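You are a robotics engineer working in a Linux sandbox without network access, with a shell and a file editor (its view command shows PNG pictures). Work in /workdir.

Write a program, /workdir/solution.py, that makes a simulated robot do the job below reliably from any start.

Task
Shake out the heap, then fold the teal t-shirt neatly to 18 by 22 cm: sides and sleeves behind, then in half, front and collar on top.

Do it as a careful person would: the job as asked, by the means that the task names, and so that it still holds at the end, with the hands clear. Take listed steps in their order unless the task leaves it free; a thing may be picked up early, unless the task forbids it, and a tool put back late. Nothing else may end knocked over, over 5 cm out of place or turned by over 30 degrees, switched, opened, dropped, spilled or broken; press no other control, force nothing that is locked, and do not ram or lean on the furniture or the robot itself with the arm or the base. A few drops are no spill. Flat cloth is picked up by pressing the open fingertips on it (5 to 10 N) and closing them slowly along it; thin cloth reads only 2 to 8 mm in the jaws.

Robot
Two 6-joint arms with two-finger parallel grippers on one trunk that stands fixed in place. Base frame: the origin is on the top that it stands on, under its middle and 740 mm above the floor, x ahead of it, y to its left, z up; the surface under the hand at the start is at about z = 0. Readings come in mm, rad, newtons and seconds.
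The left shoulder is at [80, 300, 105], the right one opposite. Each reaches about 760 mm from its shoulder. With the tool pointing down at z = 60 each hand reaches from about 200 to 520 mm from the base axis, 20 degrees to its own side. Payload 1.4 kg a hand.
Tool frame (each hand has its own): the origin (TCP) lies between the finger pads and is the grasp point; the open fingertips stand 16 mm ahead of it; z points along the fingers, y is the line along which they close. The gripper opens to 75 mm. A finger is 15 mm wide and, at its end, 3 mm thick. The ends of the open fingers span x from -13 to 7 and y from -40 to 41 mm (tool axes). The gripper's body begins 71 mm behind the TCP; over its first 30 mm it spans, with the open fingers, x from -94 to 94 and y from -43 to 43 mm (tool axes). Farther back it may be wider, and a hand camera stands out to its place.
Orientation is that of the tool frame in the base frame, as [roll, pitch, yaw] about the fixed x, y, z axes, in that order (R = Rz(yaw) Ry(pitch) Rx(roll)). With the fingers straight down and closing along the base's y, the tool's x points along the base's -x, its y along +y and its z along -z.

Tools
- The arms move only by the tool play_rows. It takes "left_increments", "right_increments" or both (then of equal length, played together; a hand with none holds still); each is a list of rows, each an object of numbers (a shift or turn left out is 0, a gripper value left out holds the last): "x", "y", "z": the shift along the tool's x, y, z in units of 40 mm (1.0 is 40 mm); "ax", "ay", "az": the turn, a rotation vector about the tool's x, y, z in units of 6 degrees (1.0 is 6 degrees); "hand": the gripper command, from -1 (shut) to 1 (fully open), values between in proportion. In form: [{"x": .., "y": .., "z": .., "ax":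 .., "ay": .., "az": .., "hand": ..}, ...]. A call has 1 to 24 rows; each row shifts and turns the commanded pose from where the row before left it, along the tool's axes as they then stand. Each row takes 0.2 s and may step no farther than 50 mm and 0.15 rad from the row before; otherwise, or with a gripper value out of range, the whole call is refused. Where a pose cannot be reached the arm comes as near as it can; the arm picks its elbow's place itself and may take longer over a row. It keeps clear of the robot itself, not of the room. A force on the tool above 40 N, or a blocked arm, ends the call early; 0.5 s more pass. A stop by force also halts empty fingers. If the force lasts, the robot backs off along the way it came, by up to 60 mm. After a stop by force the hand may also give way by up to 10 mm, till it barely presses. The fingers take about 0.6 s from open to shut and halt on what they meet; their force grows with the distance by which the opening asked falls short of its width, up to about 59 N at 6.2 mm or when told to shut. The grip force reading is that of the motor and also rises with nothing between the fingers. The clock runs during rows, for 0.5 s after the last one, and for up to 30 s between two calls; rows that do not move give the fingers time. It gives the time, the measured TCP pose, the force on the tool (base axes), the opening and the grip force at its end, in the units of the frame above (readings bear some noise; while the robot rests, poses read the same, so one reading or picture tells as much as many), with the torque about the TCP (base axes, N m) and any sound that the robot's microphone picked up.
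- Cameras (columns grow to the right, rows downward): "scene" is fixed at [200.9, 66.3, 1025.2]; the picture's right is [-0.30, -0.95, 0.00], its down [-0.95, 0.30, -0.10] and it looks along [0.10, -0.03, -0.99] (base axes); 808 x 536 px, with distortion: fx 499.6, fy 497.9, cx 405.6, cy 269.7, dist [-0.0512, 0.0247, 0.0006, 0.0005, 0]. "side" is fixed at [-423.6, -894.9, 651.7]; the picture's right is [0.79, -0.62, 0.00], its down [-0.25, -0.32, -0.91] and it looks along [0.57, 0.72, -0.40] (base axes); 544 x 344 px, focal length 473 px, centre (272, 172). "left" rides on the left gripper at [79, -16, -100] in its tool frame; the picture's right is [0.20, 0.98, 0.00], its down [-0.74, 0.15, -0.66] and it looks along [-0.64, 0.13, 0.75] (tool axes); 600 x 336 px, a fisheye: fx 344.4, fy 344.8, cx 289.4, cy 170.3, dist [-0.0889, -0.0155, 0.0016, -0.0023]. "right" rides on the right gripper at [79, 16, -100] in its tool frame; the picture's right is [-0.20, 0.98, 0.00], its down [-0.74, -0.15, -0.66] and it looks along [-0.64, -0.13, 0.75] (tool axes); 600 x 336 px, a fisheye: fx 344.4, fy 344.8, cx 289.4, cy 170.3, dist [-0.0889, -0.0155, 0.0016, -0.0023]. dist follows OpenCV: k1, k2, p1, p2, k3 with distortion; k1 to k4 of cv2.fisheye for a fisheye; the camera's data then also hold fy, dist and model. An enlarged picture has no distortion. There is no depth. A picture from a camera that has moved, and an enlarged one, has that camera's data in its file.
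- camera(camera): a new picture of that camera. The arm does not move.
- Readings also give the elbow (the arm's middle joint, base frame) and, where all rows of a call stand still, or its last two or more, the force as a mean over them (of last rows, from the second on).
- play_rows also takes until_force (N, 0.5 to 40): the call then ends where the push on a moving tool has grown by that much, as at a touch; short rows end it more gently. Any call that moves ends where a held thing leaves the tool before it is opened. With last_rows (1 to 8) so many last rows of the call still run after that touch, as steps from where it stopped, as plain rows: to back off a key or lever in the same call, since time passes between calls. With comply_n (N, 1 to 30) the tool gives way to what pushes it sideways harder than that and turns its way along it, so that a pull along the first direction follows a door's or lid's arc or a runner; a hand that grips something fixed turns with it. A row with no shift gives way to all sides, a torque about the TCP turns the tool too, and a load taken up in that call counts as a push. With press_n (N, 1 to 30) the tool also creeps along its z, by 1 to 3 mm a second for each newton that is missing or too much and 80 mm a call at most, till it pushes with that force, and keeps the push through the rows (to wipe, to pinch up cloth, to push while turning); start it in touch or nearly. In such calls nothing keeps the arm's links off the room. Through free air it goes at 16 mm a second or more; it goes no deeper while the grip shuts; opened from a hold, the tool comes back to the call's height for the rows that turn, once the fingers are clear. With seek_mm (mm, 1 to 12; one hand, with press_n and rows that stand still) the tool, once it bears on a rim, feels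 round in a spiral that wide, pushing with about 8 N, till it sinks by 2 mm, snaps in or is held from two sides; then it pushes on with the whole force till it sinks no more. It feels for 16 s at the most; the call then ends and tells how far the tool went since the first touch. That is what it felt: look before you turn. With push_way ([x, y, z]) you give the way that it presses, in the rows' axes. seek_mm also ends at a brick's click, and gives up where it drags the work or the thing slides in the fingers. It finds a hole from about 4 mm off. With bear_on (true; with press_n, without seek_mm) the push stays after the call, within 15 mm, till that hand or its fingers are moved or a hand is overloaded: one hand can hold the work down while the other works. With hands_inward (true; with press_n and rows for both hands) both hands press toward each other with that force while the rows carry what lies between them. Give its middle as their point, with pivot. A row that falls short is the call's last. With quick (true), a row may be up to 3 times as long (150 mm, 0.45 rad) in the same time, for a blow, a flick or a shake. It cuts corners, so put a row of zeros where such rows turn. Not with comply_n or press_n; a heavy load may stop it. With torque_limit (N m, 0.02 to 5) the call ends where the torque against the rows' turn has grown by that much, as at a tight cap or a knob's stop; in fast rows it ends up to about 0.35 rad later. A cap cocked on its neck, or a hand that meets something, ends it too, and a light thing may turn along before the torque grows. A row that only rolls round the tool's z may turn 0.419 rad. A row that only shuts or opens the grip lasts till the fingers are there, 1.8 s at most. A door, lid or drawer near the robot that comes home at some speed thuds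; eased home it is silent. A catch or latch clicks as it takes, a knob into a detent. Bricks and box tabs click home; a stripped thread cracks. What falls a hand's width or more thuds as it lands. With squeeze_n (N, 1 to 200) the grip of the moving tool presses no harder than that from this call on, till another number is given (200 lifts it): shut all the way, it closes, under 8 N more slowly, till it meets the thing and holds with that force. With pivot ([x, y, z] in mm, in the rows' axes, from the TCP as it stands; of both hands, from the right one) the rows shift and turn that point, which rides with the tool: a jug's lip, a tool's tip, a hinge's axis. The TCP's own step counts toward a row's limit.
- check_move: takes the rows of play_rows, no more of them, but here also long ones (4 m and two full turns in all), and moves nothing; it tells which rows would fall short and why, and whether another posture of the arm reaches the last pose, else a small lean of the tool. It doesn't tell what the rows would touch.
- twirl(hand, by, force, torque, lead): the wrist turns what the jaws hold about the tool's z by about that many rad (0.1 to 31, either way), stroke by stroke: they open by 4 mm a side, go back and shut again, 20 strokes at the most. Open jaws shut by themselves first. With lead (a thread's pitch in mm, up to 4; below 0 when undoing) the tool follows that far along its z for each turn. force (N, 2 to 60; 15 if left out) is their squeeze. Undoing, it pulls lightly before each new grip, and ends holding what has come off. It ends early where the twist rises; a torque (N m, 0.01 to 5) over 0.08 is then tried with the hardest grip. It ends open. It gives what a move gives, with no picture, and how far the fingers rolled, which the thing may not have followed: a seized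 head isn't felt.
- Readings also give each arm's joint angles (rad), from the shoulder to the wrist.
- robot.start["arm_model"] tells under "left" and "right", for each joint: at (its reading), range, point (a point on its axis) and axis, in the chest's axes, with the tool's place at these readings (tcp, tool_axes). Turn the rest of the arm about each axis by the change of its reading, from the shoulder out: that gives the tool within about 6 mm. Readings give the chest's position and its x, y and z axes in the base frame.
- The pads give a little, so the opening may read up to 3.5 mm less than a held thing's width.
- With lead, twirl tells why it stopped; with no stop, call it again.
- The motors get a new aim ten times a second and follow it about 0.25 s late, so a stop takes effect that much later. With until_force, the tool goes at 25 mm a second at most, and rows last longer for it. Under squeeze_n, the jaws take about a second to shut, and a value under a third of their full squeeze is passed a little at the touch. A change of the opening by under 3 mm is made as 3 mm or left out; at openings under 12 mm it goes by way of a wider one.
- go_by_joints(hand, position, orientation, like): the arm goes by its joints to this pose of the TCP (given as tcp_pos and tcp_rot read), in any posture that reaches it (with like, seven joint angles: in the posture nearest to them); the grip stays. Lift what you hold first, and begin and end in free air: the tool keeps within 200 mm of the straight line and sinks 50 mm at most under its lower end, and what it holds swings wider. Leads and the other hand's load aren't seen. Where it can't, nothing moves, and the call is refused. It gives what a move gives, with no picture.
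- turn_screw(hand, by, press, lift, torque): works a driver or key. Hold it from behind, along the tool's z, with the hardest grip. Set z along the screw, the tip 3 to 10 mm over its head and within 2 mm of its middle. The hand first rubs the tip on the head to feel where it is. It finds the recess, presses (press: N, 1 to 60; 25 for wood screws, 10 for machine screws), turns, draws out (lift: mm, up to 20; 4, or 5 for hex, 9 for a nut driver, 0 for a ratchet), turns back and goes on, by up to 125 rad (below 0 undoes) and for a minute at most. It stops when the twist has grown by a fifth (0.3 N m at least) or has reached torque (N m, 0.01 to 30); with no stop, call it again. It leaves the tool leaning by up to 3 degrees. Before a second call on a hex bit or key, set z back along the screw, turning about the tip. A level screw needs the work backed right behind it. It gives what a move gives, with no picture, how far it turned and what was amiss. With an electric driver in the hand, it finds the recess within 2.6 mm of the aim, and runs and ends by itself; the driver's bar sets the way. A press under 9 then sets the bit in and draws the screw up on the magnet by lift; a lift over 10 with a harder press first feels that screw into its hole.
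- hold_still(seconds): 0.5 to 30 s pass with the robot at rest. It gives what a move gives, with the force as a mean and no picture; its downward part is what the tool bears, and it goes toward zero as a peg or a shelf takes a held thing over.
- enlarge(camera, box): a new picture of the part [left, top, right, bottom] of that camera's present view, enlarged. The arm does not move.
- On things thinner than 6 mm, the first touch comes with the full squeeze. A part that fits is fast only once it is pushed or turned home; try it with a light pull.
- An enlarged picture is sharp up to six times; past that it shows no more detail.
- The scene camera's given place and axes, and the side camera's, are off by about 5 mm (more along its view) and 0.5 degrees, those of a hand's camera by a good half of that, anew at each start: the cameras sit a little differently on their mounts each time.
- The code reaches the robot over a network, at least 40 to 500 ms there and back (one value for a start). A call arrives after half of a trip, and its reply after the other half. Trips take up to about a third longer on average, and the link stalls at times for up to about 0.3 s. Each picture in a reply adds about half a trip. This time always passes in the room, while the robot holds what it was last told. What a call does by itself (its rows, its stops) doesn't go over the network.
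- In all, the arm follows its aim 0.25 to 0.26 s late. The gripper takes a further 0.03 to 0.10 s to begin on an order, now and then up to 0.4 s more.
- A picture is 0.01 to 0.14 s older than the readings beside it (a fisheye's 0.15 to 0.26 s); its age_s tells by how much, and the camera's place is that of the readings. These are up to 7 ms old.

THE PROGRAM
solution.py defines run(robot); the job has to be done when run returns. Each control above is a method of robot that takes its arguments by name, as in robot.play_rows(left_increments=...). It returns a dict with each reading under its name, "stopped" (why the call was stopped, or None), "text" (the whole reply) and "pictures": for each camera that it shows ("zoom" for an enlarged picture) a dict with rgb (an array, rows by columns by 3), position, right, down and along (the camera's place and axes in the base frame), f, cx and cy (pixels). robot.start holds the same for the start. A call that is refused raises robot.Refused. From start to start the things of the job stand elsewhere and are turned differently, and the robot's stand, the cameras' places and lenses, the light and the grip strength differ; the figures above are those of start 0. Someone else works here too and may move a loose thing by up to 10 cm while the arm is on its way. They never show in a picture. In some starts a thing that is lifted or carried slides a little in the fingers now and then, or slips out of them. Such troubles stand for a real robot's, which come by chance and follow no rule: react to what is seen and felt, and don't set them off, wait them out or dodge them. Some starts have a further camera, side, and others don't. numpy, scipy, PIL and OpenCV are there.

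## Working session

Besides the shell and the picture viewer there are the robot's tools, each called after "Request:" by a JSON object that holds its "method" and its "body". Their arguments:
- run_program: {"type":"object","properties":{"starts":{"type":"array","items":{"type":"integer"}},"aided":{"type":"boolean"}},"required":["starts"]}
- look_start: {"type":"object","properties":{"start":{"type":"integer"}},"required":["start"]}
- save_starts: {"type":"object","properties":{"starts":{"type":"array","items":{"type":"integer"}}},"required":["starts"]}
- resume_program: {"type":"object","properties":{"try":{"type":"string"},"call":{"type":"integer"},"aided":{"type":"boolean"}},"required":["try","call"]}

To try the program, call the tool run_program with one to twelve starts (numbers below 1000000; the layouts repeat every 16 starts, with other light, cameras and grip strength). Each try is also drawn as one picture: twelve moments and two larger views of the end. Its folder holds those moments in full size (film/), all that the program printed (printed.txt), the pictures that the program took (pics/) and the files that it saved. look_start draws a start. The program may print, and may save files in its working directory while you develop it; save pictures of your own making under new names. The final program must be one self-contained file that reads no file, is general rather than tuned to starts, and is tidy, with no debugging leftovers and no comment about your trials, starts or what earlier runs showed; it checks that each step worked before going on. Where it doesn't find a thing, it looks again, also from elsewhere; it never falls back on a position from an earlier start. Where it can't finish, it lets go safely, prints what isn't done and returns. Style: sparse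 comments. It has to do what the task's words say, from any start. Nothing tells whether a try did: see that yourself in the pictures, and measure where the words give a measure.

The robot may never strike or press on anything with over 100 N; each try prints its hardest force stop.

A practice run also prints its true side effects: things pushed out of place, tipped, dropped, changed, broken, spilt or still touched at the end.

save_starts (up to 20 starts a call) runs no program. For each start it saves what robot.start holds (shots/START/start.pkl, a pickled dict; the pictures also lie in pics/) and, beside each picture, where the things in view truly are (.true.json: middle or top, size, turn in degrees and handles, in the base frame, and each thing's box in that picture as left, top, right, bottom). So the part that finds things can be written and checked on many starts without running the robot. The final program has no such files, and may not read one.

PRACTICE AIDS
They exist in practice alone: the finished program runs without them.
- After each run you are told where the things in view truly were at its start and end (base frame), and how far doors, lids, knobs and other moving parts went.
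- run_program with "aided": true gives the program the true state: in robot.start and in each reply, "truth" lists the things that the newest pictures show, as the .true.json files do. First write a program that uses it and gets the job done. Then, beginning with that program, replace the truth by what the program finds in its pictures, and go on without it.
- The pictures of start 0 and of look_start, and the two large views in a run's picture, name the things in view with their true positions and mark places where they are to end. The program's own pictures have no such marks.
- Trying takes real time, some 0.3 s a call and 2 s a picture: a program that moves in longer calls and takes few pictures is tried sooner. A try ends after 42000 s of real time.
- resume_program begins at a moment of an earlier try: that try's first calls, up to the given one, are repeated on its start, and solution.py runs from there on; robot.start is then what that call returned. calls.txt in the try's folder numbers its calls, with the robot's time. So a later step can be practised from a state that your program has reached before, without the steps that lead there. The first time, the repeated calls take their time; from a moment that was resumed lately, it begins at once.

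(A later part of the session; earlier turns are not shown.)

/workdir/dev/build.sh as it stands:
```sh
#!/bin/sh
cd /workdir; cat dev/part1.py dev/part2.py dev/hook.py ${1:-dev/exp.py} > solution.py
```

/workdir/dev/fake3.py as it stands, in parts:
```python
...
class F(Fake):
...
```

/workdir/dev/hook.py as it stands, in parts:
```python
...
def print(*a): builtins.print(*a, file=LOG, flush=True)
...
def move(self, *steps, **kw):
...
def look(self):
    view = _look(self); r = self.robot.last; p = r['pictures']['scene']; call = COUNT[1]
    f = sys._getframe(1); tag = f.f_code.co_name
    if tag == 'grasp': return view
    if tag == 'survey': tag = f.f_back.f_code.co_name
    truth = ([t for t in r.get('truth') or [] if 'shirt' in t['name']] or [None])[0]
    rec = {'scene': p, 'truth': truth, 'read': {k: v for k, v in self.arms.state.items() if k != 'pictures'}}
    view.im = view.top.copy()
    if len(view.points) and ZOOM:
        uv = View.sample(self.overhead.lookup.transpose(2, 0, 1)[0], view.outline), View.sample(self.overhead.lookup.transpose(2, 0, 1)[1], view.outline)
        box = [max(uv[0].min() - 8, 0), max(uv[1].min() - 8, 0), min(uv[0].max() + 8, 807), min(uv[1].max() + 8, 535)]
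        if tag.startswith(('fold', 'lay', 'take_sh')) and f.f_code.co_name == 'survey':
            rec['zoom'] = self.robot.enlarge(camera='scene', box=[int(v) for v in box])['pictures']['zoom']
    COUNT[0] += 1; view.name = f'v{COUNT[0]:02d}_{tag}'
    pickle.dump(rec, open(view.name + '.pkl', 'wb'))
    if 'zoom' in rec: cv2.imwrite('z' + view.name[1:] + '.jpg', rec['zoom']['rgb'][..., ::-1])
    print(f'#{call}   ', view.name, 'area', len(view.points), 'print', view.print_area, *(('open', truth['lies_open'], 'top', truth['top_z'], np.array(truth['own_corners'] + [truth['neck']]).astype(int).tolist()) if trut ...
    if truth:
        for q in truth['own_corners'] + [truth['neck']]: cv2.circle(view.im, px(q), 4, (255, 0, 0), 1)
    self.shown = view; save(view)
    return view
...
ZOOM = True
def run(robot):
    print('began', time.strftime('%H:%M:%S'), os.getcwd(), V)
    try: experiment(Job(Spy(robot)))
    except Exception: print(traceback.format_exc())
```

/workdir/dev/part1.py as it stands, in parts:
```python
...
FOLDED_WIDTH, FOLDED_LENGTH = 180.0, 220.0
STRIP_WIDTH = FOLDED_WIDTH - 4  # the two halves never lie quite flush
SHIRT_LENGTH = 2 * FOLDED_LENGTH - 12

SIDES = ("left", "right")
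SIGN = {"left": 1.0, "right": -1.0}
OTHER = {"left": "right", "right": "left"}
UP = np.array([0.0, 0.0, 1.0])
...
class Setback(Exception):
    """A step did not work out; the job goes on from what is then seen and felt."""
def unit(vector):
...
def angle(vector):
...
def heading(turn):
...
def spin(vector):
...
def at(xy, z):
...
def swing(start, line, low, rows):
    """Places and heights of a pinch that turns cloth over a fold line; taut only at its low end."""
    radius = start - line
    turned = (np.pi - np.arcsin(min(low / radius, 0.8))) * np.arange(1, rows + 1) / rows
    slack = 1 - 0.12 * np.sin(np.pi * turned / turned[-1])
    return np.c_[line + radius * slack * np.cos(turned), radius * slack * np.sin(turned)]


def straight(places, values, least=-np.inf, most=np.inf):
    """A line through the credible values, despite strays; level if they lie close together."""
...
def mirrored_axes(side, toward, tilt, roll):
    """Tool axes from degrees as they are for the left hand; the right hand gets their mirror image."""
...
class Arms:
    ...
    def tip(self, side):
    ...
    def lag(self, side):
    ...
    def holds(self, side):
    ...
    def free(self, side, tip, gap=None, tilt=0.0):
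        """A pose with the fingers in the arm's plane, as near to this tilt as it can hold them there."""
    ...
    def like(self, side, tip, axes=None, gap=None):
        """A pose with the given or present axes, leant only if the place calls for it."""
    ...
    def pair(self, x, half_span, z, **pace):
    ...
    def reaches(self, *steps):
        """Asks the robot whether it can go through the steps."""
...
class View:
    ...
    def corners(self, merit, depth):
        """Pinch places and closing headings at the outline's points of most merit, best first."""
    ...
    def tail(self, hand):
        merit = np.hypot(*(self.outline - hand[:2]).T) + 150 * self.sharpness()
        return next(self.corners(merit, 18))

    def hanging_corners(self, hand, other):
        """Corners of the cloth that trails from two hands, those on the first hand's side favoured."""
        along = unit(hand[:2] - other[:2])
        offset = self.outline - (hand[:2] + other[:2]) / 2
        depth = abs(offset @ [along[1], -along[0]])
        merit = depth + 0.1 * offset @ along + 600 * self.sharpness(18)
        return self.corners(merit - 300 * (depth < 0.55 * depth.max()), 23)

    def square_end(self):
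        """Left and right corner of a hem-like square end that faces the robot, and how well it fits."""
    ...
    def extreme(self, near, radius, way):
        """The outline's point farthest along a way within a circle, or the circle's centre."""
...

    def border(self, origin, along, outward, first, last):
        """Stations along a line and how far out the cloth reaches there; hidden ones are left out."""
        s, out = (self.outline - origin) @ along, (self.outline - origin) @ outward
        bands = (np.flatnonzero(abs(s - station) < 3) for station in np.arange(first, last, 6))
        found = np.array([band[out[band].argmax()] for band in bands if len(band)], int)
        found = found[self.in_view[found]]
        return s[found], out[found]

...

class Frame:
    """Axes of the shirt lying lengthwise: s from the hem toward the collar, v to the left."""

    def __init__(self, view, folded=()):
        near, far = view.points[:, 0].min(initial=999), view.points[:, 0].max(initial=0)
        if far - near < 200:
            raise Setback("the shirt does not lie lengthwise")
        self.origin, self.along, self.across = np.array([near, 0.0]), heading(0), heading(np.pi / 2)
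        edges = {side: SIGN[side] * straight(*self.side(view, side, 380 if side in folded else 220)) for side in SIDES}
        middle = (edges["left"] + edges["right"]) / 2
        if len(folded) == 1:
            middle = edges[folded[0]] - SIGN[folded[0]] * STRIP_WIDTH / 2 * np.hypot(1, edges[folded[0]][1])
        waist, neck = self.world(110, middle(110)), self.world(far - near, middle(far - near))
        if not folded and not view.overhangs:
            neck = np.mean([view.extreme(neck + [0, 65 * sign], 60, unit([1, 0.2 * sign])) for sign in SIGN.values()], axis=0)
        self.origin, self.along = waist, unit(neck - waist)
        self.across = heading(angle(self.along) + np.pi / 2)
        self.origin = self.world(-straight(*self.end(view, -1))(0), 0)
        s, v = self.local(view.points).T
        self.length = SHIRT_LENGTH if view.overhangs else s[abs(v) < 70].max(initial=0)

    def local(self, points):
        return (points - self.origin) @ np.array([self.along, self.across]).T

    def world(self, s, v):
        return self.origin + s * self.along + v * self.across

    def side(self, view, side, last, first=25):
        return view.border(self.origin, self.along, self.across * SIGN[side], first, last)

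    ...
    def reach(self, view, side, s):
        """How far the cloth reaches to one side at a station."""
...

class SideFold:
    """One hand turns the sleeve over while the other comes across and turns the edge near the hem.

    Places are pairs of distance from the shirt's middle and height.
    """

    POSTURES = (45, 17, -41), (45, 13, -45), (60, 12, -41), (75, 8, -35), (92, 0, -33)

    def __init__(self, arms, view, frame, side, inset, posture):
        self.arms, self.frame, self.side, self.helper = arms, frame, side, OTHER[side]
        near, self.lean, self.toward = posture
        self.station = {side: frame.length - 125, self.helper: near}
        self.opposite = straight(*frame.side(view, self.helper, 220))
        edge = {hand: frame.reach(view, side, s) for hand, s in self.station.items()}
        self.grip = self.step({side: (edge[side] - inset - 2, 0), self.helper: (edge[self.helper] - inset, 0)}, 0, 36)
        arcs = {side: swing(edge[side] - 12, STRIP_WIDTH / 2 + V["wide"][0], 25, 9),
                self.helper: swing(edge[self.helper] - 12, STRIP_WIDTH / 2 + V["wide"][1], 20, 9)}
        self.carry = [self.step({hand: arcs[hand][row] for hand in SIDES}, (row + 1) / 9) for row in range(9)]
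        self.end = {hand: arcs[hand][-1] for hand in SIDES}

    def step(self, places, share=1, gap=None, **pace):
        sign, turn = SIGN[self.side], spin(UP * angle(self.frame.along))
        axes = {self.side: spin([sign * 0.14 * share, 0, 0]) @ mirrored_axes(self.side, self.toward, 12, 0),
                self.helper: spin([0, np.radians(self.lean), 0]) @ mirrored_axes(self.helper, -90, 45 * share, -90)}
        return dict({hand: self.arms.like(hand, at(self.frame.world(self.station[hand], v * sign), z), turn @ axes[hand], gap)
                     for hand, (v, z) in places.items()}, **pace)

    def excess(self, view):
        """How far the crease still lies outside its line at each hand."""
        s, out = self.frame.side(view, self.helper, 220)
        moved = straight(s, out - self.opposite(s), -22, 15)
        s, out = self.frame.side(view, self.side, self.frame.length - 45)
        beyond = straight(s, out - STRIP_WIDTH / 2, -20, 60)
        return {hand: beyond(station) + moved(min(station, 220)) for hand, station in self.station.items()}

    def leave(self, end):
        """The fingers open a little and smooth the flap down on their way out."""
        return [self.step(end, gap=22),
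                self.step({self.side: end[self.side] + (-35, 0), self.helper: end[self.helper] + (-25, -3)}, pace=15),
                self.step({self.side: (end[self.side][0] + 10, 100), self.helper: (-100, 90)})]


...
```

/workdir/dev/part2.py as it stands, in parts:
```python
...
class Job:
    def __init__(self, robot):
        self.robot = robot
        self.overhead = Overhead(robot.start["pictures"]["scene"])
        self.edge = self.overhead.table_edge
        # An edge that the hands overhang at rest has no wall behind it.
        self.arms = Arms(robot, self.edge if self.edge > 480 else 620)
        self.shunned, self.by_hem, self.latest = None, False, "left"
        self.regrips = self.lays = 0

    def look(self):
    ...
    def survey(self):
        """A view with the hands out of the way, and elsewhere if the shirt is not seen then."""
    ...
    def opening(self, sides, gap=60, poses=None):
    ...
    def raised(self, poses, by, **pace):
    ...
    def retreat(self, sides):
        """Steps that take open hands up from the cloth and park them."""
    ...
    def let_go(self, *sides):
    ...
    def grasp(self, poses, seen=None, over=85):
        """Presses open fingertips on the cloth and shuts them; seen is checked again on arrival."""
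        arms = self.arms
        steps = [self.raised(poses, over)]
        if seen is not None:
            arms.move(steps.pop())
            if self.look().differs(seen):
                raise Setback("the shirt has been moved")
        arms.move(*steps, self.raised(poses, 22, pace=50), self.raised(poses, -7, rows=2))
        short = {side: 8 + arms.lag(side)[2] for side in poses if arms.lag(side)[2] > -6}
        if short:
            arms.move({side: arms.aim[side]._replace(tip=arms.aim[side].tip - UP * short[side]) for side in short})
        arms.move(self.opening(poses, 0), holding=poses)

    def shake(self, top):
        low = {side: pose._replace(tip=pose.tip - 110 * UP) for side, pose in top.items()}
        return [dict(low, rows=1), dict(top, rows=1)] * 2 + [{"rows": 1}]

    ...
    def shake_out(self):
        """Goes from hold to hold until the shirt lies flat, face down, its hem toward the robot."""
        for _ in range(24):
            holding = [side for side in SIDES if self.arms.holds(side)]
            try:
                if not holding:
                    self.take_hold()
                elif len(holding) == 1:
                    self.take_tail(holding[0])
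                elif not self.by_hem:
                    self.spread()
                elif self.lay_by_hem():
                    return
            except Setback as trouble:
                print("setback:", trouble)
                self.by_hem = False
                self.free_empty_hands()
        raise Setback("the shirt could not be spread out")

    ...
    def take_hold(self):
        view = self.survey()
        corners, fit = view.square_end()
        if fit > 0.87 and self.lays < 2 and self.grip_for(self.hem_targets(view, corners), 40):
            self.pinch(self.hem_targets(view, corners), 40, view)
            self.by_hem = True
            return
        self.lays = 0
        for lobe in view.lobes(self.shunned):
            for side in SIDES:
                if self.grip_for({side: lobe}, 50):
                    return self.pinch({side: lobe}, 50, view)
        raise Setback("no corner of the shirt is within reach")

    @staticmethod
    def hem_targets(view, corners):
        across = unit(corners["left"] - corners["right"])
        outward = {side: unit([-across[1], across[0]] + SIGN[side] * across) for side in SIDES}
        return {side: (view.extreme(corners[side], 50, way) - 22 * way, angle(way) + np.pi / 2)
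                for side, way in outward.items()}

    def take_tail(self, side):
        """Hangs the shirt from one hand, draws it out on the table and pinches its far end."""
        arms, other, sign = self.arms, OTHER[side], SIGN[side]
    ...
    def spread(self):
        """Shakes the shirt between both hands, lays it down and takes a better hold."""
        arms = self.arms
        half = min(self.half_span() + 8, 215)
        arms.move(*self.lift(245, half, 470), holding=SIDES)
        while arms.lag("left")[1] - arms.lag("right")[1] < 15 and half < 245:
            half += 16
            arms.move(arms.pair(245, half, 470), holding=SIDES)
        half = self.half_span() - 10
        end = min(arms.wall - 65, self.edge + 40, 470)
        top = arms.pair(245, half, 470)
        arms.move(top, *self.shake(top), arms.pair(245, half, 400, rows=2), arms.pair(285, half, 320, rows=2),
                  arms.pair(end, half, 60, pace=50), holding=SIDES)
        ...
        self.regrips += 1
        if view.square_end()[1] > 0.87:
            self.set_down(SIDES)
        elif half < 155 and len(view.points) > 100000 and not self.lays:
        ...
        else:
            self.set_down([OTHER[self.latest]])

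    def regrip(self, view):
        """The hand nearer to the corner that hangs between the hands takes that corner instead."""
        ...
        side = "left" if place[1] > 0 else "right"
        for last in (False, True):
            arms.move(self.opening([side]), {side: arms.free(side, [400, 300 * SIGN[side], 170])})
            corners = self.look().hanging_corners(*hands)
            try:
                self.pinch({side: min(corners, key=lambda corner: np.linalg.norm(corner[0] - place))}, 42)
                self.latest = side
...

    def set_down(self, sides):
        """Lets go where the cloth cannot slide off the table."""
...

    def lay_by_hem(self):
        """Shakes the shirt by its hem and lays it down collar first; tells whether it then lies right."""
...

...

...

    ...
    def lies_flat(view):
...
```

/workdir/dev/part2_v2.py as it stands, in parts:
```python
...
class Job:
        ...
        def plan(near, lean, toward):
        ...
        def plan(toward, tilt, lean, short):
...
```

View /workdir/dev/m.png

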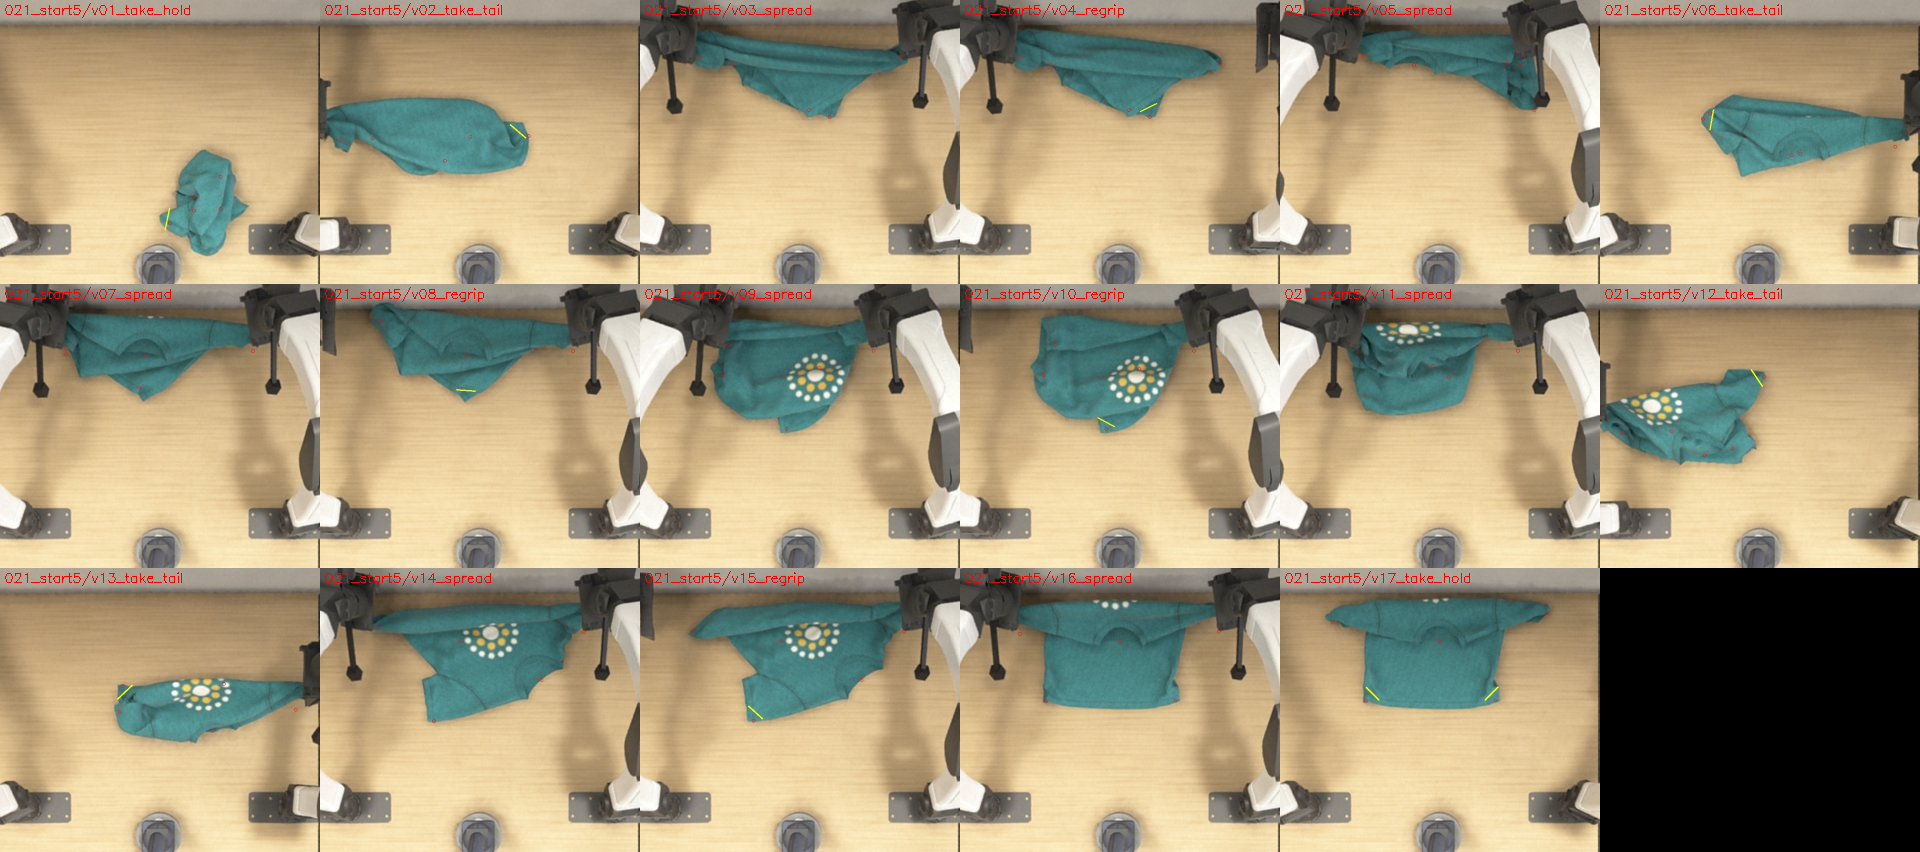

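View /workdir/dev/m2.png

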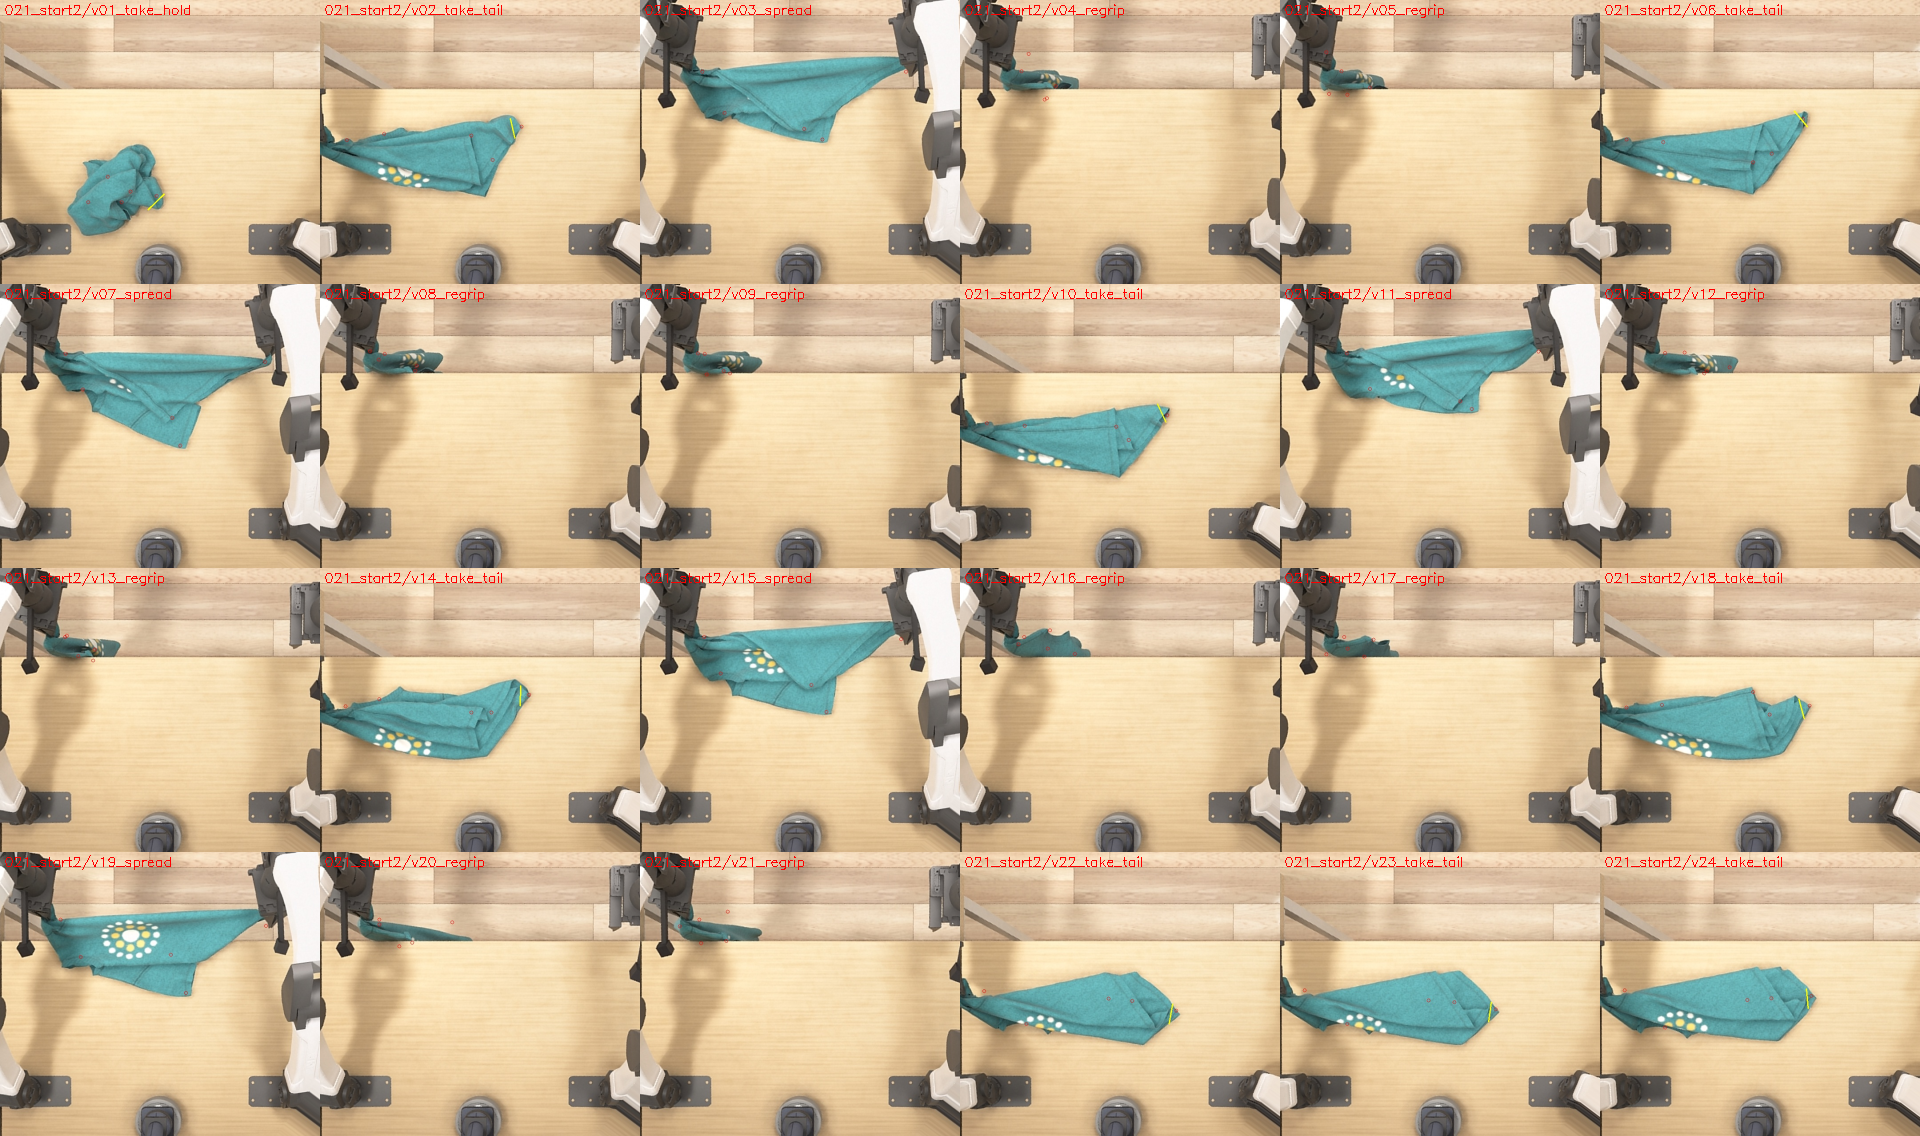

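```bash
cd /workdir && cp dev/part1.py dev/part1_v3.py && cp dev/part2.py dev/part2_v3.py && python3 - <<'E'
p=open('dev/part1.py').read()
a=p.index('class Frame:'); b=p.index('    def local(self, points):')
p=p[:a]+'''class Frame:
    """Axes of the shirt lying lengthwise: s from the hem toward the collar, v to the left."""

    def __init__(self, view, folded=(), half_width=None):
        near, far = view.points[:, 0].min(initial=999), view.points[:, 0].max(initial=0)
        if far - near < 200:
            raise Setback("the shirt does not lie lengthwise")
        self.origin, self.along, self.across = np.array([near, 0.0]), heading(0), heading(np.pi / 2)
        edges = {side: SIGN[side] * straight(*self.side(view, side, 380 if side in folded else 220)) for side in SIDES}
        middle = (edges["left"] + edges["right"]) / 2
        if len(folded) == 1:
            middle = edges[OTHER[folded[0]]] + SIGN[folded[0]] * half_width
        waist, neck = self.world(110, middle(110)), self.world(far - near, middle(far - near))
        if len(folded) < 2 and not view.overhangs:
            neck = view.neck(neck)
        self.origin, self.along = waist, unit(neck - waist)
        self.across = heading(angle(self.along) + np.pi / 2)
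        self.origin = self.world(-straight(*self.end(view, -1))(0), 0)
        s, v = self.local(view.points).T
        self.length = SHIRT_LENGTH if view.overhangs else s[abs(v) < 70].max(initial=0)

'''+p[b:]
p=p.replace('''    def border(self, origin''','''    def neck(self, near):
        """The middle between the collar's two points."""
        return np.mean([self.extreme(near + [0, 65 * sign], 60, unit([1, 0.2 * sign])) for sign in SIGN.values()], axis=0)

    def border(self, origin''')
p=p.replace("return self.corners(merit - 300 * (depth < 0.55 * depth.max()), 23)","return self.corners(merit - 300 * (depth < 0.55 * depth.max()), 17)")
p=p.replace("return next(self.corners(merit, 18))","return next(self.corners(merit, 21))")
p=p.replace("    radius = start - line\n","    radius = max(start - line, 40)\n")
a=p.index('class SideFold:')
p=p[:a]+'''class SideFold:
    """One hand turns the sleeve over while the other comes across and turns the edge near the hem.

    Places are pairs of distance from the shirt's middle and height.
    """

    POSTURES = (45, 17, -41), (45, 13, -45), (60, 12, -41), (75, 8, -35), (92, 0, -33)

    def __init__(self, arms, view, frame, side, inset, posture):
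        self.arms, self.frame, self.side, self.helper = arms, frame, side, OTHER[side]
        near, self.lean, self.toward = posture
        self.station = {side: frame.length - 125, self.helper: near}
        edge = {hand: frame.reach(view, side, s) for hand, s in self.station.items()}
        self.grip = self.step({side: (edge[side] - inset - 2, 0), self.helper: (edge[self.helper] - inset, 0)}, 0, 36)

        # The second crease makes up for the first. The bunched sleeve takes up some cloth.
        opposite = straight(*frame.side(view, self.helper, frame.length - 45), most=115)
        line = {hand: np.clip(STRIP_WIDTH - opposite(s), 80, 96) if opposite(s) > 50 else STRIP_WIDTH / 2
                for hand, s in self.station.items()}
        arcs = {side: swing(edge[side] - inset - 5, line[side] + V["wide"][0], 25, 9),
                self.helper: swing(edge[self.helper] - inset - 5, min(line[self.helper], 90) + V["wide"][1], V["low"], 9)}
        self.carry = [self.step({hand: arcs[hand][row] for hand in SIDES}, (row + 1) / 9) for row in range(9)]
        self.end = {hand: arcs[hand][-1] for hand in SIDES}

    def step(self, places, share=1, gap=None, **pace):
        sign, turn = SIGN[self.side], spin(UP * angle(self.frame.along))
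        axes = {self.side: spin([sign * 0.14 * share, 0, 0]) @ mirrored_axes(self.side, self.toward, 12, 0),
                self.helper: spin([0, np.radians(self.lean), 0]) @ mirrored_axes(self.helper, -90, 45 * share, -90)}
        return dict({hand: self.arms.like(hand, at(self.frame.world(self.station[hand], v * sign), z), turn @ axes[hand], gap)
                     for hand, (v, z) in places.items()}, **pace)

    def leave(self):
        """The fingers open a little and slide out inward, clear of the layer below."""
        sleeve, hem = self.end[self.side], self.end[self.helper]
        return [self.step(self.end, gap=V["gap"]),
                self.step({self.side: sleeve + (-35, 0), self.helper: hem + V["wipe"]}, pace=15),
                self.step({self.side: (sleeve[0] + 10, 100), self.helper: (-100, 90)})]


class HalfFold:
    """Both hands carry the shoulders' corners to the hem, low, so that the sleeves stay in.

    Places are pairs of distance from the hem and height.
    """

    POSTURES = (-80, 26, 15), (-70, 26, 8), (-55, 28, 0), (-55, 16, 0), (-50, 4, 0)
    GRIP = -45, 33, 0

    def __init__(self, arms, frame, posture):
        self.arms, self.frame, self.posture = arms, frame, np.array(posture)
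        self.held = {side: frame.local(arms.tip(side)[:2]) for side in SIDES}
        self.half_span = (self.held["left"][1] - self.held["right"][1]) / 2
        self.end = {side: np.array([2 * (FOLDED_LENGTH + V["long"]) - s, 18]) for side, (s, _) in self.held.items()}
        self.carry = [self.step({side: (self.held[side][0] - 64, 80) for side in SIDES}, 0.2, pace=30),
                      self.step({side: self.end[side] + (87, 62) for side in SIDES}, 0.8, pace=30),
                      self.step(self.end, pace=20)]

    def step(self, places, share=1, gap=None, **pace):
        poses = {}
        for side, (s, z) in places.items():
            place = self.frame.world(s, self.held[side][1] * (1 - share) + SIGN[side] * self.half_span * share)
            # Near its own base a hand has to stand more upright.
            posture = self.posture - (0, np.clip(0.4 * (SIGN[side] * place[1] - 75), 0, self.posture[1]), 0)
            toward, tilt, lean = self.GRIP + (posture - self.GRIP) * share
            axes = spin([0, -np.radians(lean), 0]) @ mirrored_axes(side, toward, tilt, 0)
            poses[side] = self.arms.like(side, at(place, z), spin(UP * angle(self.frame.along) * (1 - share)) @ axes, gap)
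        return dict(poses, **pace)

    def excess(self, view):
        """How far the crease still lies beyond its line, ahead of each hand."""
        v, out = self.frame.end(view, 1)
        beyond = straight(v, out - (FOLDED_LENGTH - 3), -30, 60)
        return {side: beyond(SIGN[side] * self.half_span) for side in SIDES}

    def leave(self, end=None):
        end = end or self.end
        return [self.step(end, gap=22), self.step({side: end[side] + (-22, -3) for side in SIDES}, pace=12),
                {side: self.arms.like(side, [self.frame.world(end[side][0], 0)[0], 110 * SIGN[side], 90],
                                      mirrored_axes(side, -55, 18, 0)) for side in SIDES},
                self.arms.pair(230, 220, 120)]
'''
p=p.replace("SHIRT_LENGTH = 2 * FOLDED_LENGTH - 12\n","SHIRT_LENGTH = 2 * FOLDED_LENGTH - 12\nLAST_BEGINNING, LAST_SHAKE = 420.0, 600.0  # seconds on the clock\n")
open('dev/part1.py','w').write(p)

q=open('dev/part2.py').read()
q=q.replace('''        self.shunned, self.by_hem, self.latest = None, False, "left"
        self.regrips = self.lays = 0
''','''        self.shunned = self.kept = self.half_width = None
        self.by_hem, self.hem_seen, self.latest = False, False, "left"
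        self.regrips = self.lays = 0
''')
a=q.index('        short = {side: 8 + arms.lag'); b=q.index('    def shake(self, top)')
q=q[:a]+'''        pressed = {}
        for side in poses:
            sunk, push = -arms.lag(side)[2], arms.state[side + "_force"][2]
            deeper = max(0, 8 - sunk, min(2 * (7 - push), 19 - sunk))
            pressed[side] = arms.aim[side]._replace(tip=arms.aim[side].tip - deeper * UP)
        arms.move(pressed, self.opening(poses, 0, pressed), holding=poses)

'''+q[b:]
q=q.replace('''        for _ in range(24):
            holding''','''        self.by_hem, self.lays = False, 0
        for _ in range(40):
            if self.arms.state["clock"] > LAST_SHAKE:
                break
            holding''')
q=q.replace('''        if fit > 0.87 and self.lays < 2 and self.grip_for''','''        needed, self.hem_seen = 0.78 if self.hem_seen else 0.86, False
        if fit > needed and self.lays < 3 and self.grip_for''')
q=q.replace('''        if view.square_end()[1] > 0.87:
            self.set_down(SIDES)''','''        print("fit", view.square_end()[1], half)
        if view.square_end()[1] > 0.86:
            self.hem_seen = True
            self.set_down(SIDES)''')
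q=q.replace('''        else:
            self.set_down([OTHER[self.latest]])
''','''        else:
            # A hold that made things worse is given up, and so is one that was kept in vain before.
            keep = OTHER[self.latest] if self.regrips == 2 else self.latest
            self.kept = OTHER[keep] if keep == self.kept else keep
            self.set_down([OTHER[self.kept]])
''')
q=q.replace('''        for last in (False, True):
            arms.move(self.opening([side]), {side: arms.free(side, [400, 300 * SIGN[side], 170])})''','''        self.draw_in()
        for last in (False, True):
            arms.move(self.opening([side]), {side: arms.free(side, [400, 300 * SIGN[side], 170])})''')
q=q.replace("np.linalg.norm(corner[0] - place))}, 42)","np.linalg.norm(corner[0] - place))}, 38)")
a=q.index('    def set_down(self, sides):'); b=q.index('    def lay_by_hem')
q=q[:a]+'''    def draw_in(self):
        """Brings the hands to where the cloth cannot slide off the table."""
        arms = self.arms
        if max(arms.aim[side].tip[0] for side in SIDES) > self.edge - 45:
            arms.move({side: arms.free(side, [self.edge - 55, arms.aim[side].tip[1], 60]) for side in SIDES})

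    def set_down(self, sides):
        self.draw_in()
        self.let_go(*sides)

'''+q[b:]
a=q.index('    @staticmethod\n    def lies_flat')
q=q[:a]+'''    def lies_flat(self, view):
        frame = Frame(view)
        out = np.concatenate([frame.side(view, side, 220)[1] for side in SIDES])
        half = self.half_width = np.median(out)
        shoulders = min(frame.reach(view, side, frame.length - 125) for side in SIDES)
        print("flat?", frame.origin, frame.along, frame.length, half, np.percentile(abs(out - half), 90), shoulders)
        return (frame.length > SHIRT_LENGTH - 25 and half > 140 and np.percentile(abs(out - half), 90) < 14
                and shoulders > half - 15 and abs(frame.across[0]) < 0.2 and view.print_area < 800)

    # ---- folding

    def inspect(self, folded):
        """A view of the shirt and its axes; the sides that are folded have to show straight creases."""
        view = self.survey()
        frame = Frame(view, folded, self.half_width)
        print("frame", frame.origin, frame.along, frame.length)
        for side in folded:
            out = frame.side(view, side, frame.length - 45)[1]
            print("   crease", side, out[::4].round())
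            if len(out) < 20 or np.percentile(abs(out - STRIP_WIDTH / 2), 88) > 20:
                raise Setback(f"the {side} side is not folded straight")
        return view, frame

    def choose(self, folds, lead=lambda fold: []):
        """The first way of folding that the arms can reach."""
        for fold in folds:
            if self.arms.reaches(*lead(fold), *fold.carry, *fold.leave()):
                return fold
            print("plan refused", self.robot.last["text"][:300])
        raise Setback("the fold is out of reach")

    def try_grasp(self, grip, view):
        try:
            self.grasp(grip, view, 60)
            return True
        except Setback as trouble:
            print("setback:", trouble)
            self.let_go(*SIDES)
            return False

    def fold_sides(self):
        self.fold_side("left", ())
        self.fold_side("right", ("left",))

    def fold_side(self, side, folded):
        for inset in (8, 14, 3, 10):
            view, frame = self.inspect(folded)
            fold = self.choose((SideFold(self.arms, view, frame, side, inset, posture) for posture in SideFold.POSTURES),
                               lambda plan: [self.raised(plan.grip, 60), plan.grip, self.opening(SIDES, 0, plan.grip)])
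            if self.try_grasp(fold.grip, view):
                self.arms.move(*fold.carry, holding=SIDES)
                self.look()  # DEBUG
                return self.arms.move(*fold.leave(), self.retreat(SIDES)[1])
        raise Setback(f"the {side} edge could not be picked up")

    def take_shoulders(self):
        for inset in (11, 17, 7, 14):
            view, frame = self.inspect(SIDES)
            grip = {}
            for side in SIDES:
                out = SIGN[side] * frame.across
                corner = view.extreme(frame.world(frame.length - 20, SIGN[side] * STRIP_WIDTH / 2), 45, unit(frame.along + 2 * out))
                # Slanted fingers slide ahead as they press.
                place = corner - inset * unit(frame.along + out) - 5 * frame.along
                grip[side] = self.arms.like(side, at(place, 0), spin(UP * angle(frame.along)) @ mirrored_axes(side, *HalfFold.GRIP), 36)
            if self.try_grasp(grip, view):
                return frame
        raise Setback("the shoulders could not be picked up")

    def fold_in_half(self):
        arms, frame = self.arms, self.take_shoulders()
        # The hem is drawn clear of the camera post's foot first.
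        way = min(82 - frame.origin[0], arms.wall - 48 - max(arms.tip(side)[0] for side in SIDES))
        if way > 4:
            arms.move(dict({side: arms.like(side, at(arms.tip(side)[:2] + (way + 4) * frame.along, 14)) for side in SIDES}, pace=12),
                      holding=SIDES)
            frame.origin = frame.world(-straight(*frame.end(self.look(), -1))(0), 0)
        print("hem", frame.origin)
        fold = self.choose(HalfFold(arms, frame, posture) for posture in HalfFold.POSTURES)
        arms.move(*fold.carry, holding=SIDES)
        end = fold.end
        for _ in range(3):
            excess = fold.excess(self.look())
            print("excess", excess)
            further = {side: end[side] - (np.clip(1.7 * excess[side], 0, 40), 0) for side in SIDES}
            if max(excess.values()) < 3.5 or not arms.reaches(*fold.leave(further)):
                break
            end = further
            arms.move(fold.step(end, pace=15), holding=SIDES)
        arms.move(*fold.leave(end), self.retreat(SIDES)[1])
        self.check_packet(frame)

    def check_packet(self, frame):
        view = self.survey()
        s, v = np.ptp(frame.local(view.points), axis=0)
        print("folded", s, v, cv2.minAreaRect(np.float32(view.points)), len(view.points) / (s * v), view.print_area, np.hypot(*view.points.T).min())
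        if max(abs(s - FOLDED_LENGTH), abs(v - FOLDED_WIDTH)) > 22 or len(view.points) < 0.85 * s * v:
            raise Setback(f"it measures {v / 10:.1f} by {s / 10:.1f} cm, or is uneven")
        if view.print_area < 4000:
            raise Setback("its front is not on top")

    def give_up_hold(self):
        """Lowers whatever is held, lets go and parks the hands."""
        arms = self.arms
        for _ in range(2):
            try:
                held = {side: arms.like(side, at(arms.aim[side].tip, min(arms.aim[side].tip[2], 60))) for side in SIDES if arms.holds(side)}
                if held:
                    arms.move(held)
                return self.set_down(SIDES)
            except Setback:
                arms.move(self.opening(SIDES))


def run(robot):
    job = Job(robot)
    stages = {"shaken out": job.shake_out, "folded at its sides": job.fold_sides, "folded in half": job.fold_in_half}
    while True:
        done = 0
        try:
            for stage in stages.values():
                stage()
                done += 1
            print("The shirt is shaken out and folded.")
            return
        except Setback as trouble:
            print("setback:", trouble)
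            job.give_up_hold()
            if job.arms.state["clock"] > LAST_BEGINNING:
                print(f"Not done: the shirt is not properly {', nor '.join(list(stages)[done:])} ({trouble}).")
                return
'''
open('dev/part2.py','w').write(q)
h=open('dev/hook.py').read()
h=h.replace("    if tag == 'survey': tag = f.f_back.f_code.co_name\n","    if tag == 'survey': tag = f.f_back.f_code.co_name\n    if tag == 'inspect': tag = f.f_back.f_back.f_code.co_name\n")
h=h.replace("('fold', 'lay', 'take_sh')","('fold', 'lay', 'take_sh', 'check')")
h=h.replace("def run(robot):\n    print('began'","full_run = run\ndef run(robot):\n    print('began'")
open('dev/hook.py','w').write(h)
E
cat > dev/exp.py <<'E'
V = dict(wide=(15, 0), low=28, gap=28, wipe=(-28, 6), long=24)
def experiment(job):
    LIMIT[0] = job.arms.state['clock'] + 100
    job.lies_flat(job.survey())
    job.fold_sides()
    job.fold_in_half()
E
cat dev/build.sh; sh dev/build.sh; cd runs/021_start14; ls *.pkl | tr '\n' ' '; cd ../..; grep -n . runs/021_start9/calls.txt | sed -n 34,42p | cut -c1-200
```

```text
#!/bin/sh
cd /workdir; cat dev/part1.py dev/part2.py dev/hook.py ${1:-dev/exp.py} > solution.py
v01_take_hold.pkl v02_take_tail.pkl v03_spread.pkl v04_regrip.pkl v05_spread.pkl v06_take_hold.pkl v07_take_tail.pkl v08_spread.pkl v09_regrip.pkl v10_spread.pkl v11_take_hold.pkl v12_lay_by_hem.pkl v13_lay_by_hem.pkl v14_fold_side.pkl v15_fold_side.pkl v16_turn_over.pkl v17_turn_over.pkl v18_turn_over.pkl v19_fold_side.pkl v20_turn_over.pkl v21_take_shoulders.pkl v22_fold_in_half.pkl 34:34 84.6 s play_rows
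35:35 85.6 s play_rows
36:36 85.8 s camera
37:37 89.0 s play_rows
38:38 89.3 s camera
39:39 89.7 s enlarge
40:40 90.2 s camera
41:41 90.6 s enlarge
42:42 91.1 s check_move
```

```bash
cd /workdir && R=runs/021_start9; python3 dev/fake3.py 9 $R/v08*.pkl $R/v09*.pkl $R/v10*.pkl $R/v13*.pkl $R/v10*.pkl runs/021_start0/v17*.pkl runs/021_start0/v17*.pkl runs/020_start4/v02*.pkl runs/020_start4/v03*.pkl 2>&1 | cut -c1-200
```

```text
began 01:23:26 /tmp/fake/x_start9 {'wide': (15, 0), 'low': 28, 'gap': 28, 'wipe': (-28, 6), 'long': 24}
#1 [1.5|0] survey l [290 410 165] e[0 0 0] F[0 0 0] o75.0 f0 t-0 | r [ 290 -410  165] e[0 0 0] F[0 0 0] o75.0 f0 t0
#2    v01_experiment area 131384 print 0 open 0.19 top 97.0 [[204, -273, 2], [231, -219, 1], [235, -159, 1], [265, -311, 1], [258, -236, 61]]
flat? [74.81 -6.36] [1.   0.08] 422.7294213635265 153.0377845280236 5.859056048107348 183.25635579408547
#3    v02_fold_side area 131370 print 0 open 0.19 top 97.0 [[204, -273, 2], [231, -219, 1], [235, -159, 1], [265, -311, 1], [258, -236, 61]]
frame [74.79 -6.43] [1.   0.08] 422.80081502646476
    pinch left [357.44 190.43] closing 54 fingers [ 0.17 -0.12 -0.98]
    pinch right [107.7  142.78] closing 95 fingers [-0.29 -0.02 -0.96]
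#6 [4.9|1] grasp l [357 190  60] e[0 0 0] F[0 0 0] o36.0 f0 t0 | r [108 143  60] e[0 0 0] F[0 0 0] o36.0 f0 t2
#8 [6.5|1] grasp l [357 190   2] e[0 0 9] F[0 0 0] o36.0 f0 t0 | r [108 143   2] e[0 0 9] F[0 0 0] o36.0 f0 t0
#9 [7.6|1] grasp l [357 190   2] e[ 0  0 19] F[0 0 0] o4 f0 t0 | r [108 143   2] e[ 0  0 19] F[0 0 0] o4 f0 t0
#10 [10.1|1] fold_side l [368  59  25] e[0 0 0] F[0 0 0] o4 f0 t6 | r [116  40  28] e[0 0 0] F[0 0 0] o4 f0 t43
#11    v03_fold_side area 66507 print 0 open 0.19 top 97.0 [[204, -273, 2], [231, -219, 1], [235, -159, 1], [265, -311, 1], [258, -236, 61]]
#12 [13.7|1] fold_side l [290 410 165] e[0 0 0] F[0 0 0] o75.0 f0 t0 | r [ 290 -410  165] e[0 0 0] F[0 0 0] o75.0 f0 t0
#13    v04_fold_side area 104143 print 0 open 0.19 top 97.0 [[204, -273, 2], [231, -219, 1], [235, -159, 1], [265, -311, 1], [258, -236, 61]]
frame [ 66.02 -11.24] [1.   0.09] 431.50770606615026
   crease left [85. 88. 91. 92. 92. 92. 91. 91. 90. 89. 88. 88. 88. 87. 86. 85.]
    pinch right [ 387.92 -162.41] closing 136 fingers [ 0.14  0.15 -0.98]
    pinch left [ 124.02 -148.8 ] closing 95 fingers [-0.29 -0.03 -0.96]
#16 [16.8|1] grasp l [ 124 -149   60] e[0 0 0] F[0 0 0] o36.0 f0 t-0 | r [ 388 -162   60] e[0 0 0] F[0 0 0] o36.0 f0 t-0
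#18 [18.4|1] grasp l [ 124 -149    2] e[0 0 9] F[0 0 0] o36.0 f0 t-0 | r [ 388 -162    2] e[0 0 9] F[0 0 0] o36.0 f0 t-0
#19 [19.5|1] grasp l [ 124 -149    2] e[ 0  0 19] F[0 0 0] o4 f0 t-0 | r [ 388 -162    2] e[ 0  0 19] F[0 0 0] o4 f0 t-0
#20 [22.0|1] fold_side l [114 -44  28] e[0 0 0] F[0 0 0] o4 f0 t-43 | r [374 -17  25] e[0 0 0] F[0 0 0] o4 f0 t-6
#21    v05_fold_side area 66507 print 0 open 0.19 top 97.0 [[204, -273, 2], [231, -219, 1], [235, -159, 1], [265, -311, 1], [258, -236, 61]]
#22 [25.8|1] fold_side l [290 410 165] e[0 0 0] F[0 0 0] o75.0 f0 t-0 | r [ 290 -410  165] e[0 0 0] F[0 0 0] o75.0 f0 t0
#23    v06_take_shoulders area 47849 print 0 open 0.19 top 97.0 [[204, -273, 2], [231, -219, 1], [235, -159, 1], [265, -311, 1], [258, -236, 61]]
frame [20.2  45.58] [ 0.99 -0.1 ] 345.2180167602655
   crease left [72. 73. 74. 74. 74. 74. 74. 73. 70. 68. 56. 56.]
Traceback (most recent call last):
  File "/workdir/solution.py", line 1062, in run
    try: experiment(Job(Spy(robot)))
         ~~~~~~~~~~^^^^^^^^^^^^^^^^^
  File "/workdir/solution.py", line 1069, in experiment
    job.fold_in_half()
    ~~~~~~~~~~~~~~~~^^
  File "/workdir/solution.py", line 922, in fold_in_half
    arms, frame = self.arms, self.take_shoulders()
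                             ~~~~~~~~~~~~~~~~~~~^^
  File "/workdir/solution.py", line 909, in take_shoulders
    view, frame = self.inspect(SIDES)
                  ~~~~~~~~~~~~^^^^^^^
  File "/workdir/solution.py", line 872, in inspect
    raise Setback(f"the {side} side is not folded straight")
<run_path>.Setback: the left side is not folded straight
```

```bash
cd /workdir && cat > /tmp/e.py <<'E'
V = dict(wide=(15, 0), low=28, gap=28, wipe=(-28, 6), long=24)
def experiment(job):
    job.fold_in_half()
E
sh dev/build.sh /tmp/e.py; R=runs/021_start0; python3 dev/fake3.py 0 $R/v17*.pkl 2>&1 | cut -c1-200; sh dev/build.sh
```

```text
began 01:23:38 /tmp/fake/x_start0 {'wide': (15, 0), 'low': 28, 'gap': 28, 'wipe': (-28, 6), 'long': 24}
#1 [1.5|0] survey l [290 410 165] e[0 0 0] F[0 0 0] o75.0 f0 t-0 | r [ 290 -410  165] e[0 0 0] F[0 0 0] o75.0 f0 t0
#2    v01_take_shoulders area 68907 print 0 open 0.19 top 97.0 [[152, -132, 2], [178, -78, 1], [181, -18, 1], [213, -169, 1], [205, -95, 61]]
frame [60.17 42.06] [ 0.99 -0.14] 421.4545977390514
   crease left [76. 79. 81. 84. 83. 82. 82. 85. 86. 87. 87. 88. 90. 91. 91.]
   crease right [75. 72. 67. 69. 81. 84. 86. 88. 89. 89. 89. 89. 88. 88. 87.]
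    pinch left [457.04  64.85] closing 37 fingers [ 0.33 -0.43 -0.84]
    pinch right [431.43 -86.97] closing 127 fingers [ 0.43  0.33 -0.84]
#4 [4.0|0] grasp l [457  65  60] e[0 0 0] F[0 0 0] o36.0 f0 t0 | r [431 -87  60] e[0 0 0] F[0 0 0] o36.0 f0 t-0
#6 [5.6|0] grasp l [457  65   2] e[0 0 9] F[0 0 0] o36.0 f0 t0 | r [431 -87   2] e[0 0 9] F[0 0 0] o36.0 f0 t-0
#7 [6.7|0] grasp l [457  65   2] e[ 0  0 19] F[0 0 0] o4 f0 t0 | r [431 -87   2] e[ 0  0 19] F[0 0 0] o4 f0 t-0
#8 [8.2|0] fold_in_half l [483  61  14] e[0 0 0] F[0 0 0] o4 f0 t0 | r [457 -91  14] e[0 0 0] F[0 0 0] o4 f0 t-0
#9    v02_fold_in_half area 68907 print 0 open 0.19 top 97.0 [[152, -132, 2], [178, -78, 1], [181, -18, 1], [213, -169, 1], [205, -95, 61]]
hem [60.17 42.06]
    ? arms apart (-14, 'row', 19, 'balls', 5, 5)
    ? arms apart (0, 'row', 16, 'balls', 5, 5)
#11 [12.6|0] fold_in_half l [142 108  18] e[0 0 0] F[0 0 0] o4 f0 t15 | r [125 -45  18] e[0 0 0] F[0 0 0] o4 f0 t-15
#12    v03_fold_in_half area 68907 print 0 open 0.19 top 97.0 [[152, -132, 2], [178, -78, 1], [181, -18, 1], [213, -169, 1], [205, -95, 61]]
excess {'left': np.float64(0.0), 'right': np.float64(0.0)}
    ? arms apart (-14, 'row', 2, 'balls', 5, 5)
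#13 [16.2|0] fold_in_half l [290 410 165] e[0 0 0] F[0 0 0] o75.0 f0 t-0 | r [ 290 -410  165] e[0 0 0] F[0 0 0] o75.0 f0 t0
#14    v04_check_packet area 68907 print 0 open 0.19 top 97.0 [[152, -132, 2], [178, -78, 1], [181, -18, 1], [213, -169, 1], [205, -95, 61]]
folded 423.21430088630024 181.4275427347821 ((268.238525390625, 12.907676696777344), (180.4705352783203, 422.4623107910156), 82.87498474121094) 0.8974283593156844 0 53.85164807134504
Traceback (most recent call last):
  File "/workdir/solution.py", line 1062, in run
    try: experiment(Job(Spy(robot)))
         ~~~~~~~~~~^^^^^^^^^^^^^^^^^
  File "/workdir/solution.py", line 1066, in experiment
    job.fold_in_half()
    ~~~~~~~~~~~~~~~~^^
  File "/workdir/solution.py", line 942, in fold_in_half
    self.check_packet(frame)
    ~~~~~~~~~~~~~~~~~^^^^^^^
  File "/workdir/solution.py", line 949, in check_packet
    raise Setback(f"it measures {v / 10:.1f} by {s / 10:.1f} cm, or is uneven")
<run_path>.Setback: it measures 18.1 by 42.3 cm, or is uneven
```

Request:
{"method": "resume_program", "body": {"try": "021_start9", "call": 37, "aided": true}}

```text
start 9: the program ran to its end; ended at 89 s after 0 calls; force stops 0; side effects: none; picture: runs/022_start9/film.png
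truly, at the start (base frame, mm): teal t-shirt middle [236.0, -255.0, 32.0], its own corners (two of the hem, then the upper outer ends) [[204.0, -273.0, 2.0], [231.0, -219.0, 1.0], [235.0, -159.0, 1.0], [265.0, -311.0, 1.0]], the middle of its top edge [258.0, -236.0, 61.0], 19% lying open; black diamond middle [260.0, -567.0, 17.0], turned -106.0 degrees; beige diamond middle [185.0, -567.0, 8.0], turned -68.0 degrees; gold diamond middle [260.0, -652.0, 13.0], turned -64.0 degrees; beige diamond middle [110.0, -567.0, 8.0], turned -94.0 degrees; black diamond middle [185.0, -652.0, 17.0], turned -111.0 degrees
truly, at the end (base frame, mm): teal t-shirt middle [291.0, 10.0, 5.0], its own corners (two of the hem, then the upper outer ends) [[76.0, -153.0, 2.0], [67.0, 148.0, 4.0], [376.0, 192.0, 4.0], [392.0, -127.0, 1.0]], the middle of its top edge [485.0, 29.0, 2.0], 89% lying open; black diamond middle [260.0, -567.0, 17.0], turned -106.0 degrees; beige diamond middle [185.0, -567.0, 8.0], turned -68.0 degrees; beige diamond middle [110.0, -567.0, 8.0], turned -94.0 degrees; gold diamond middle [260.0, -652.0, 13.0], turned -64.0 degrees; black diamond middle [185.0, -652.0, 17.0], turned -111.0 degrees; beige diamond middle [110.0, -652.0, 8.0], turned -70.0 degrees
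```

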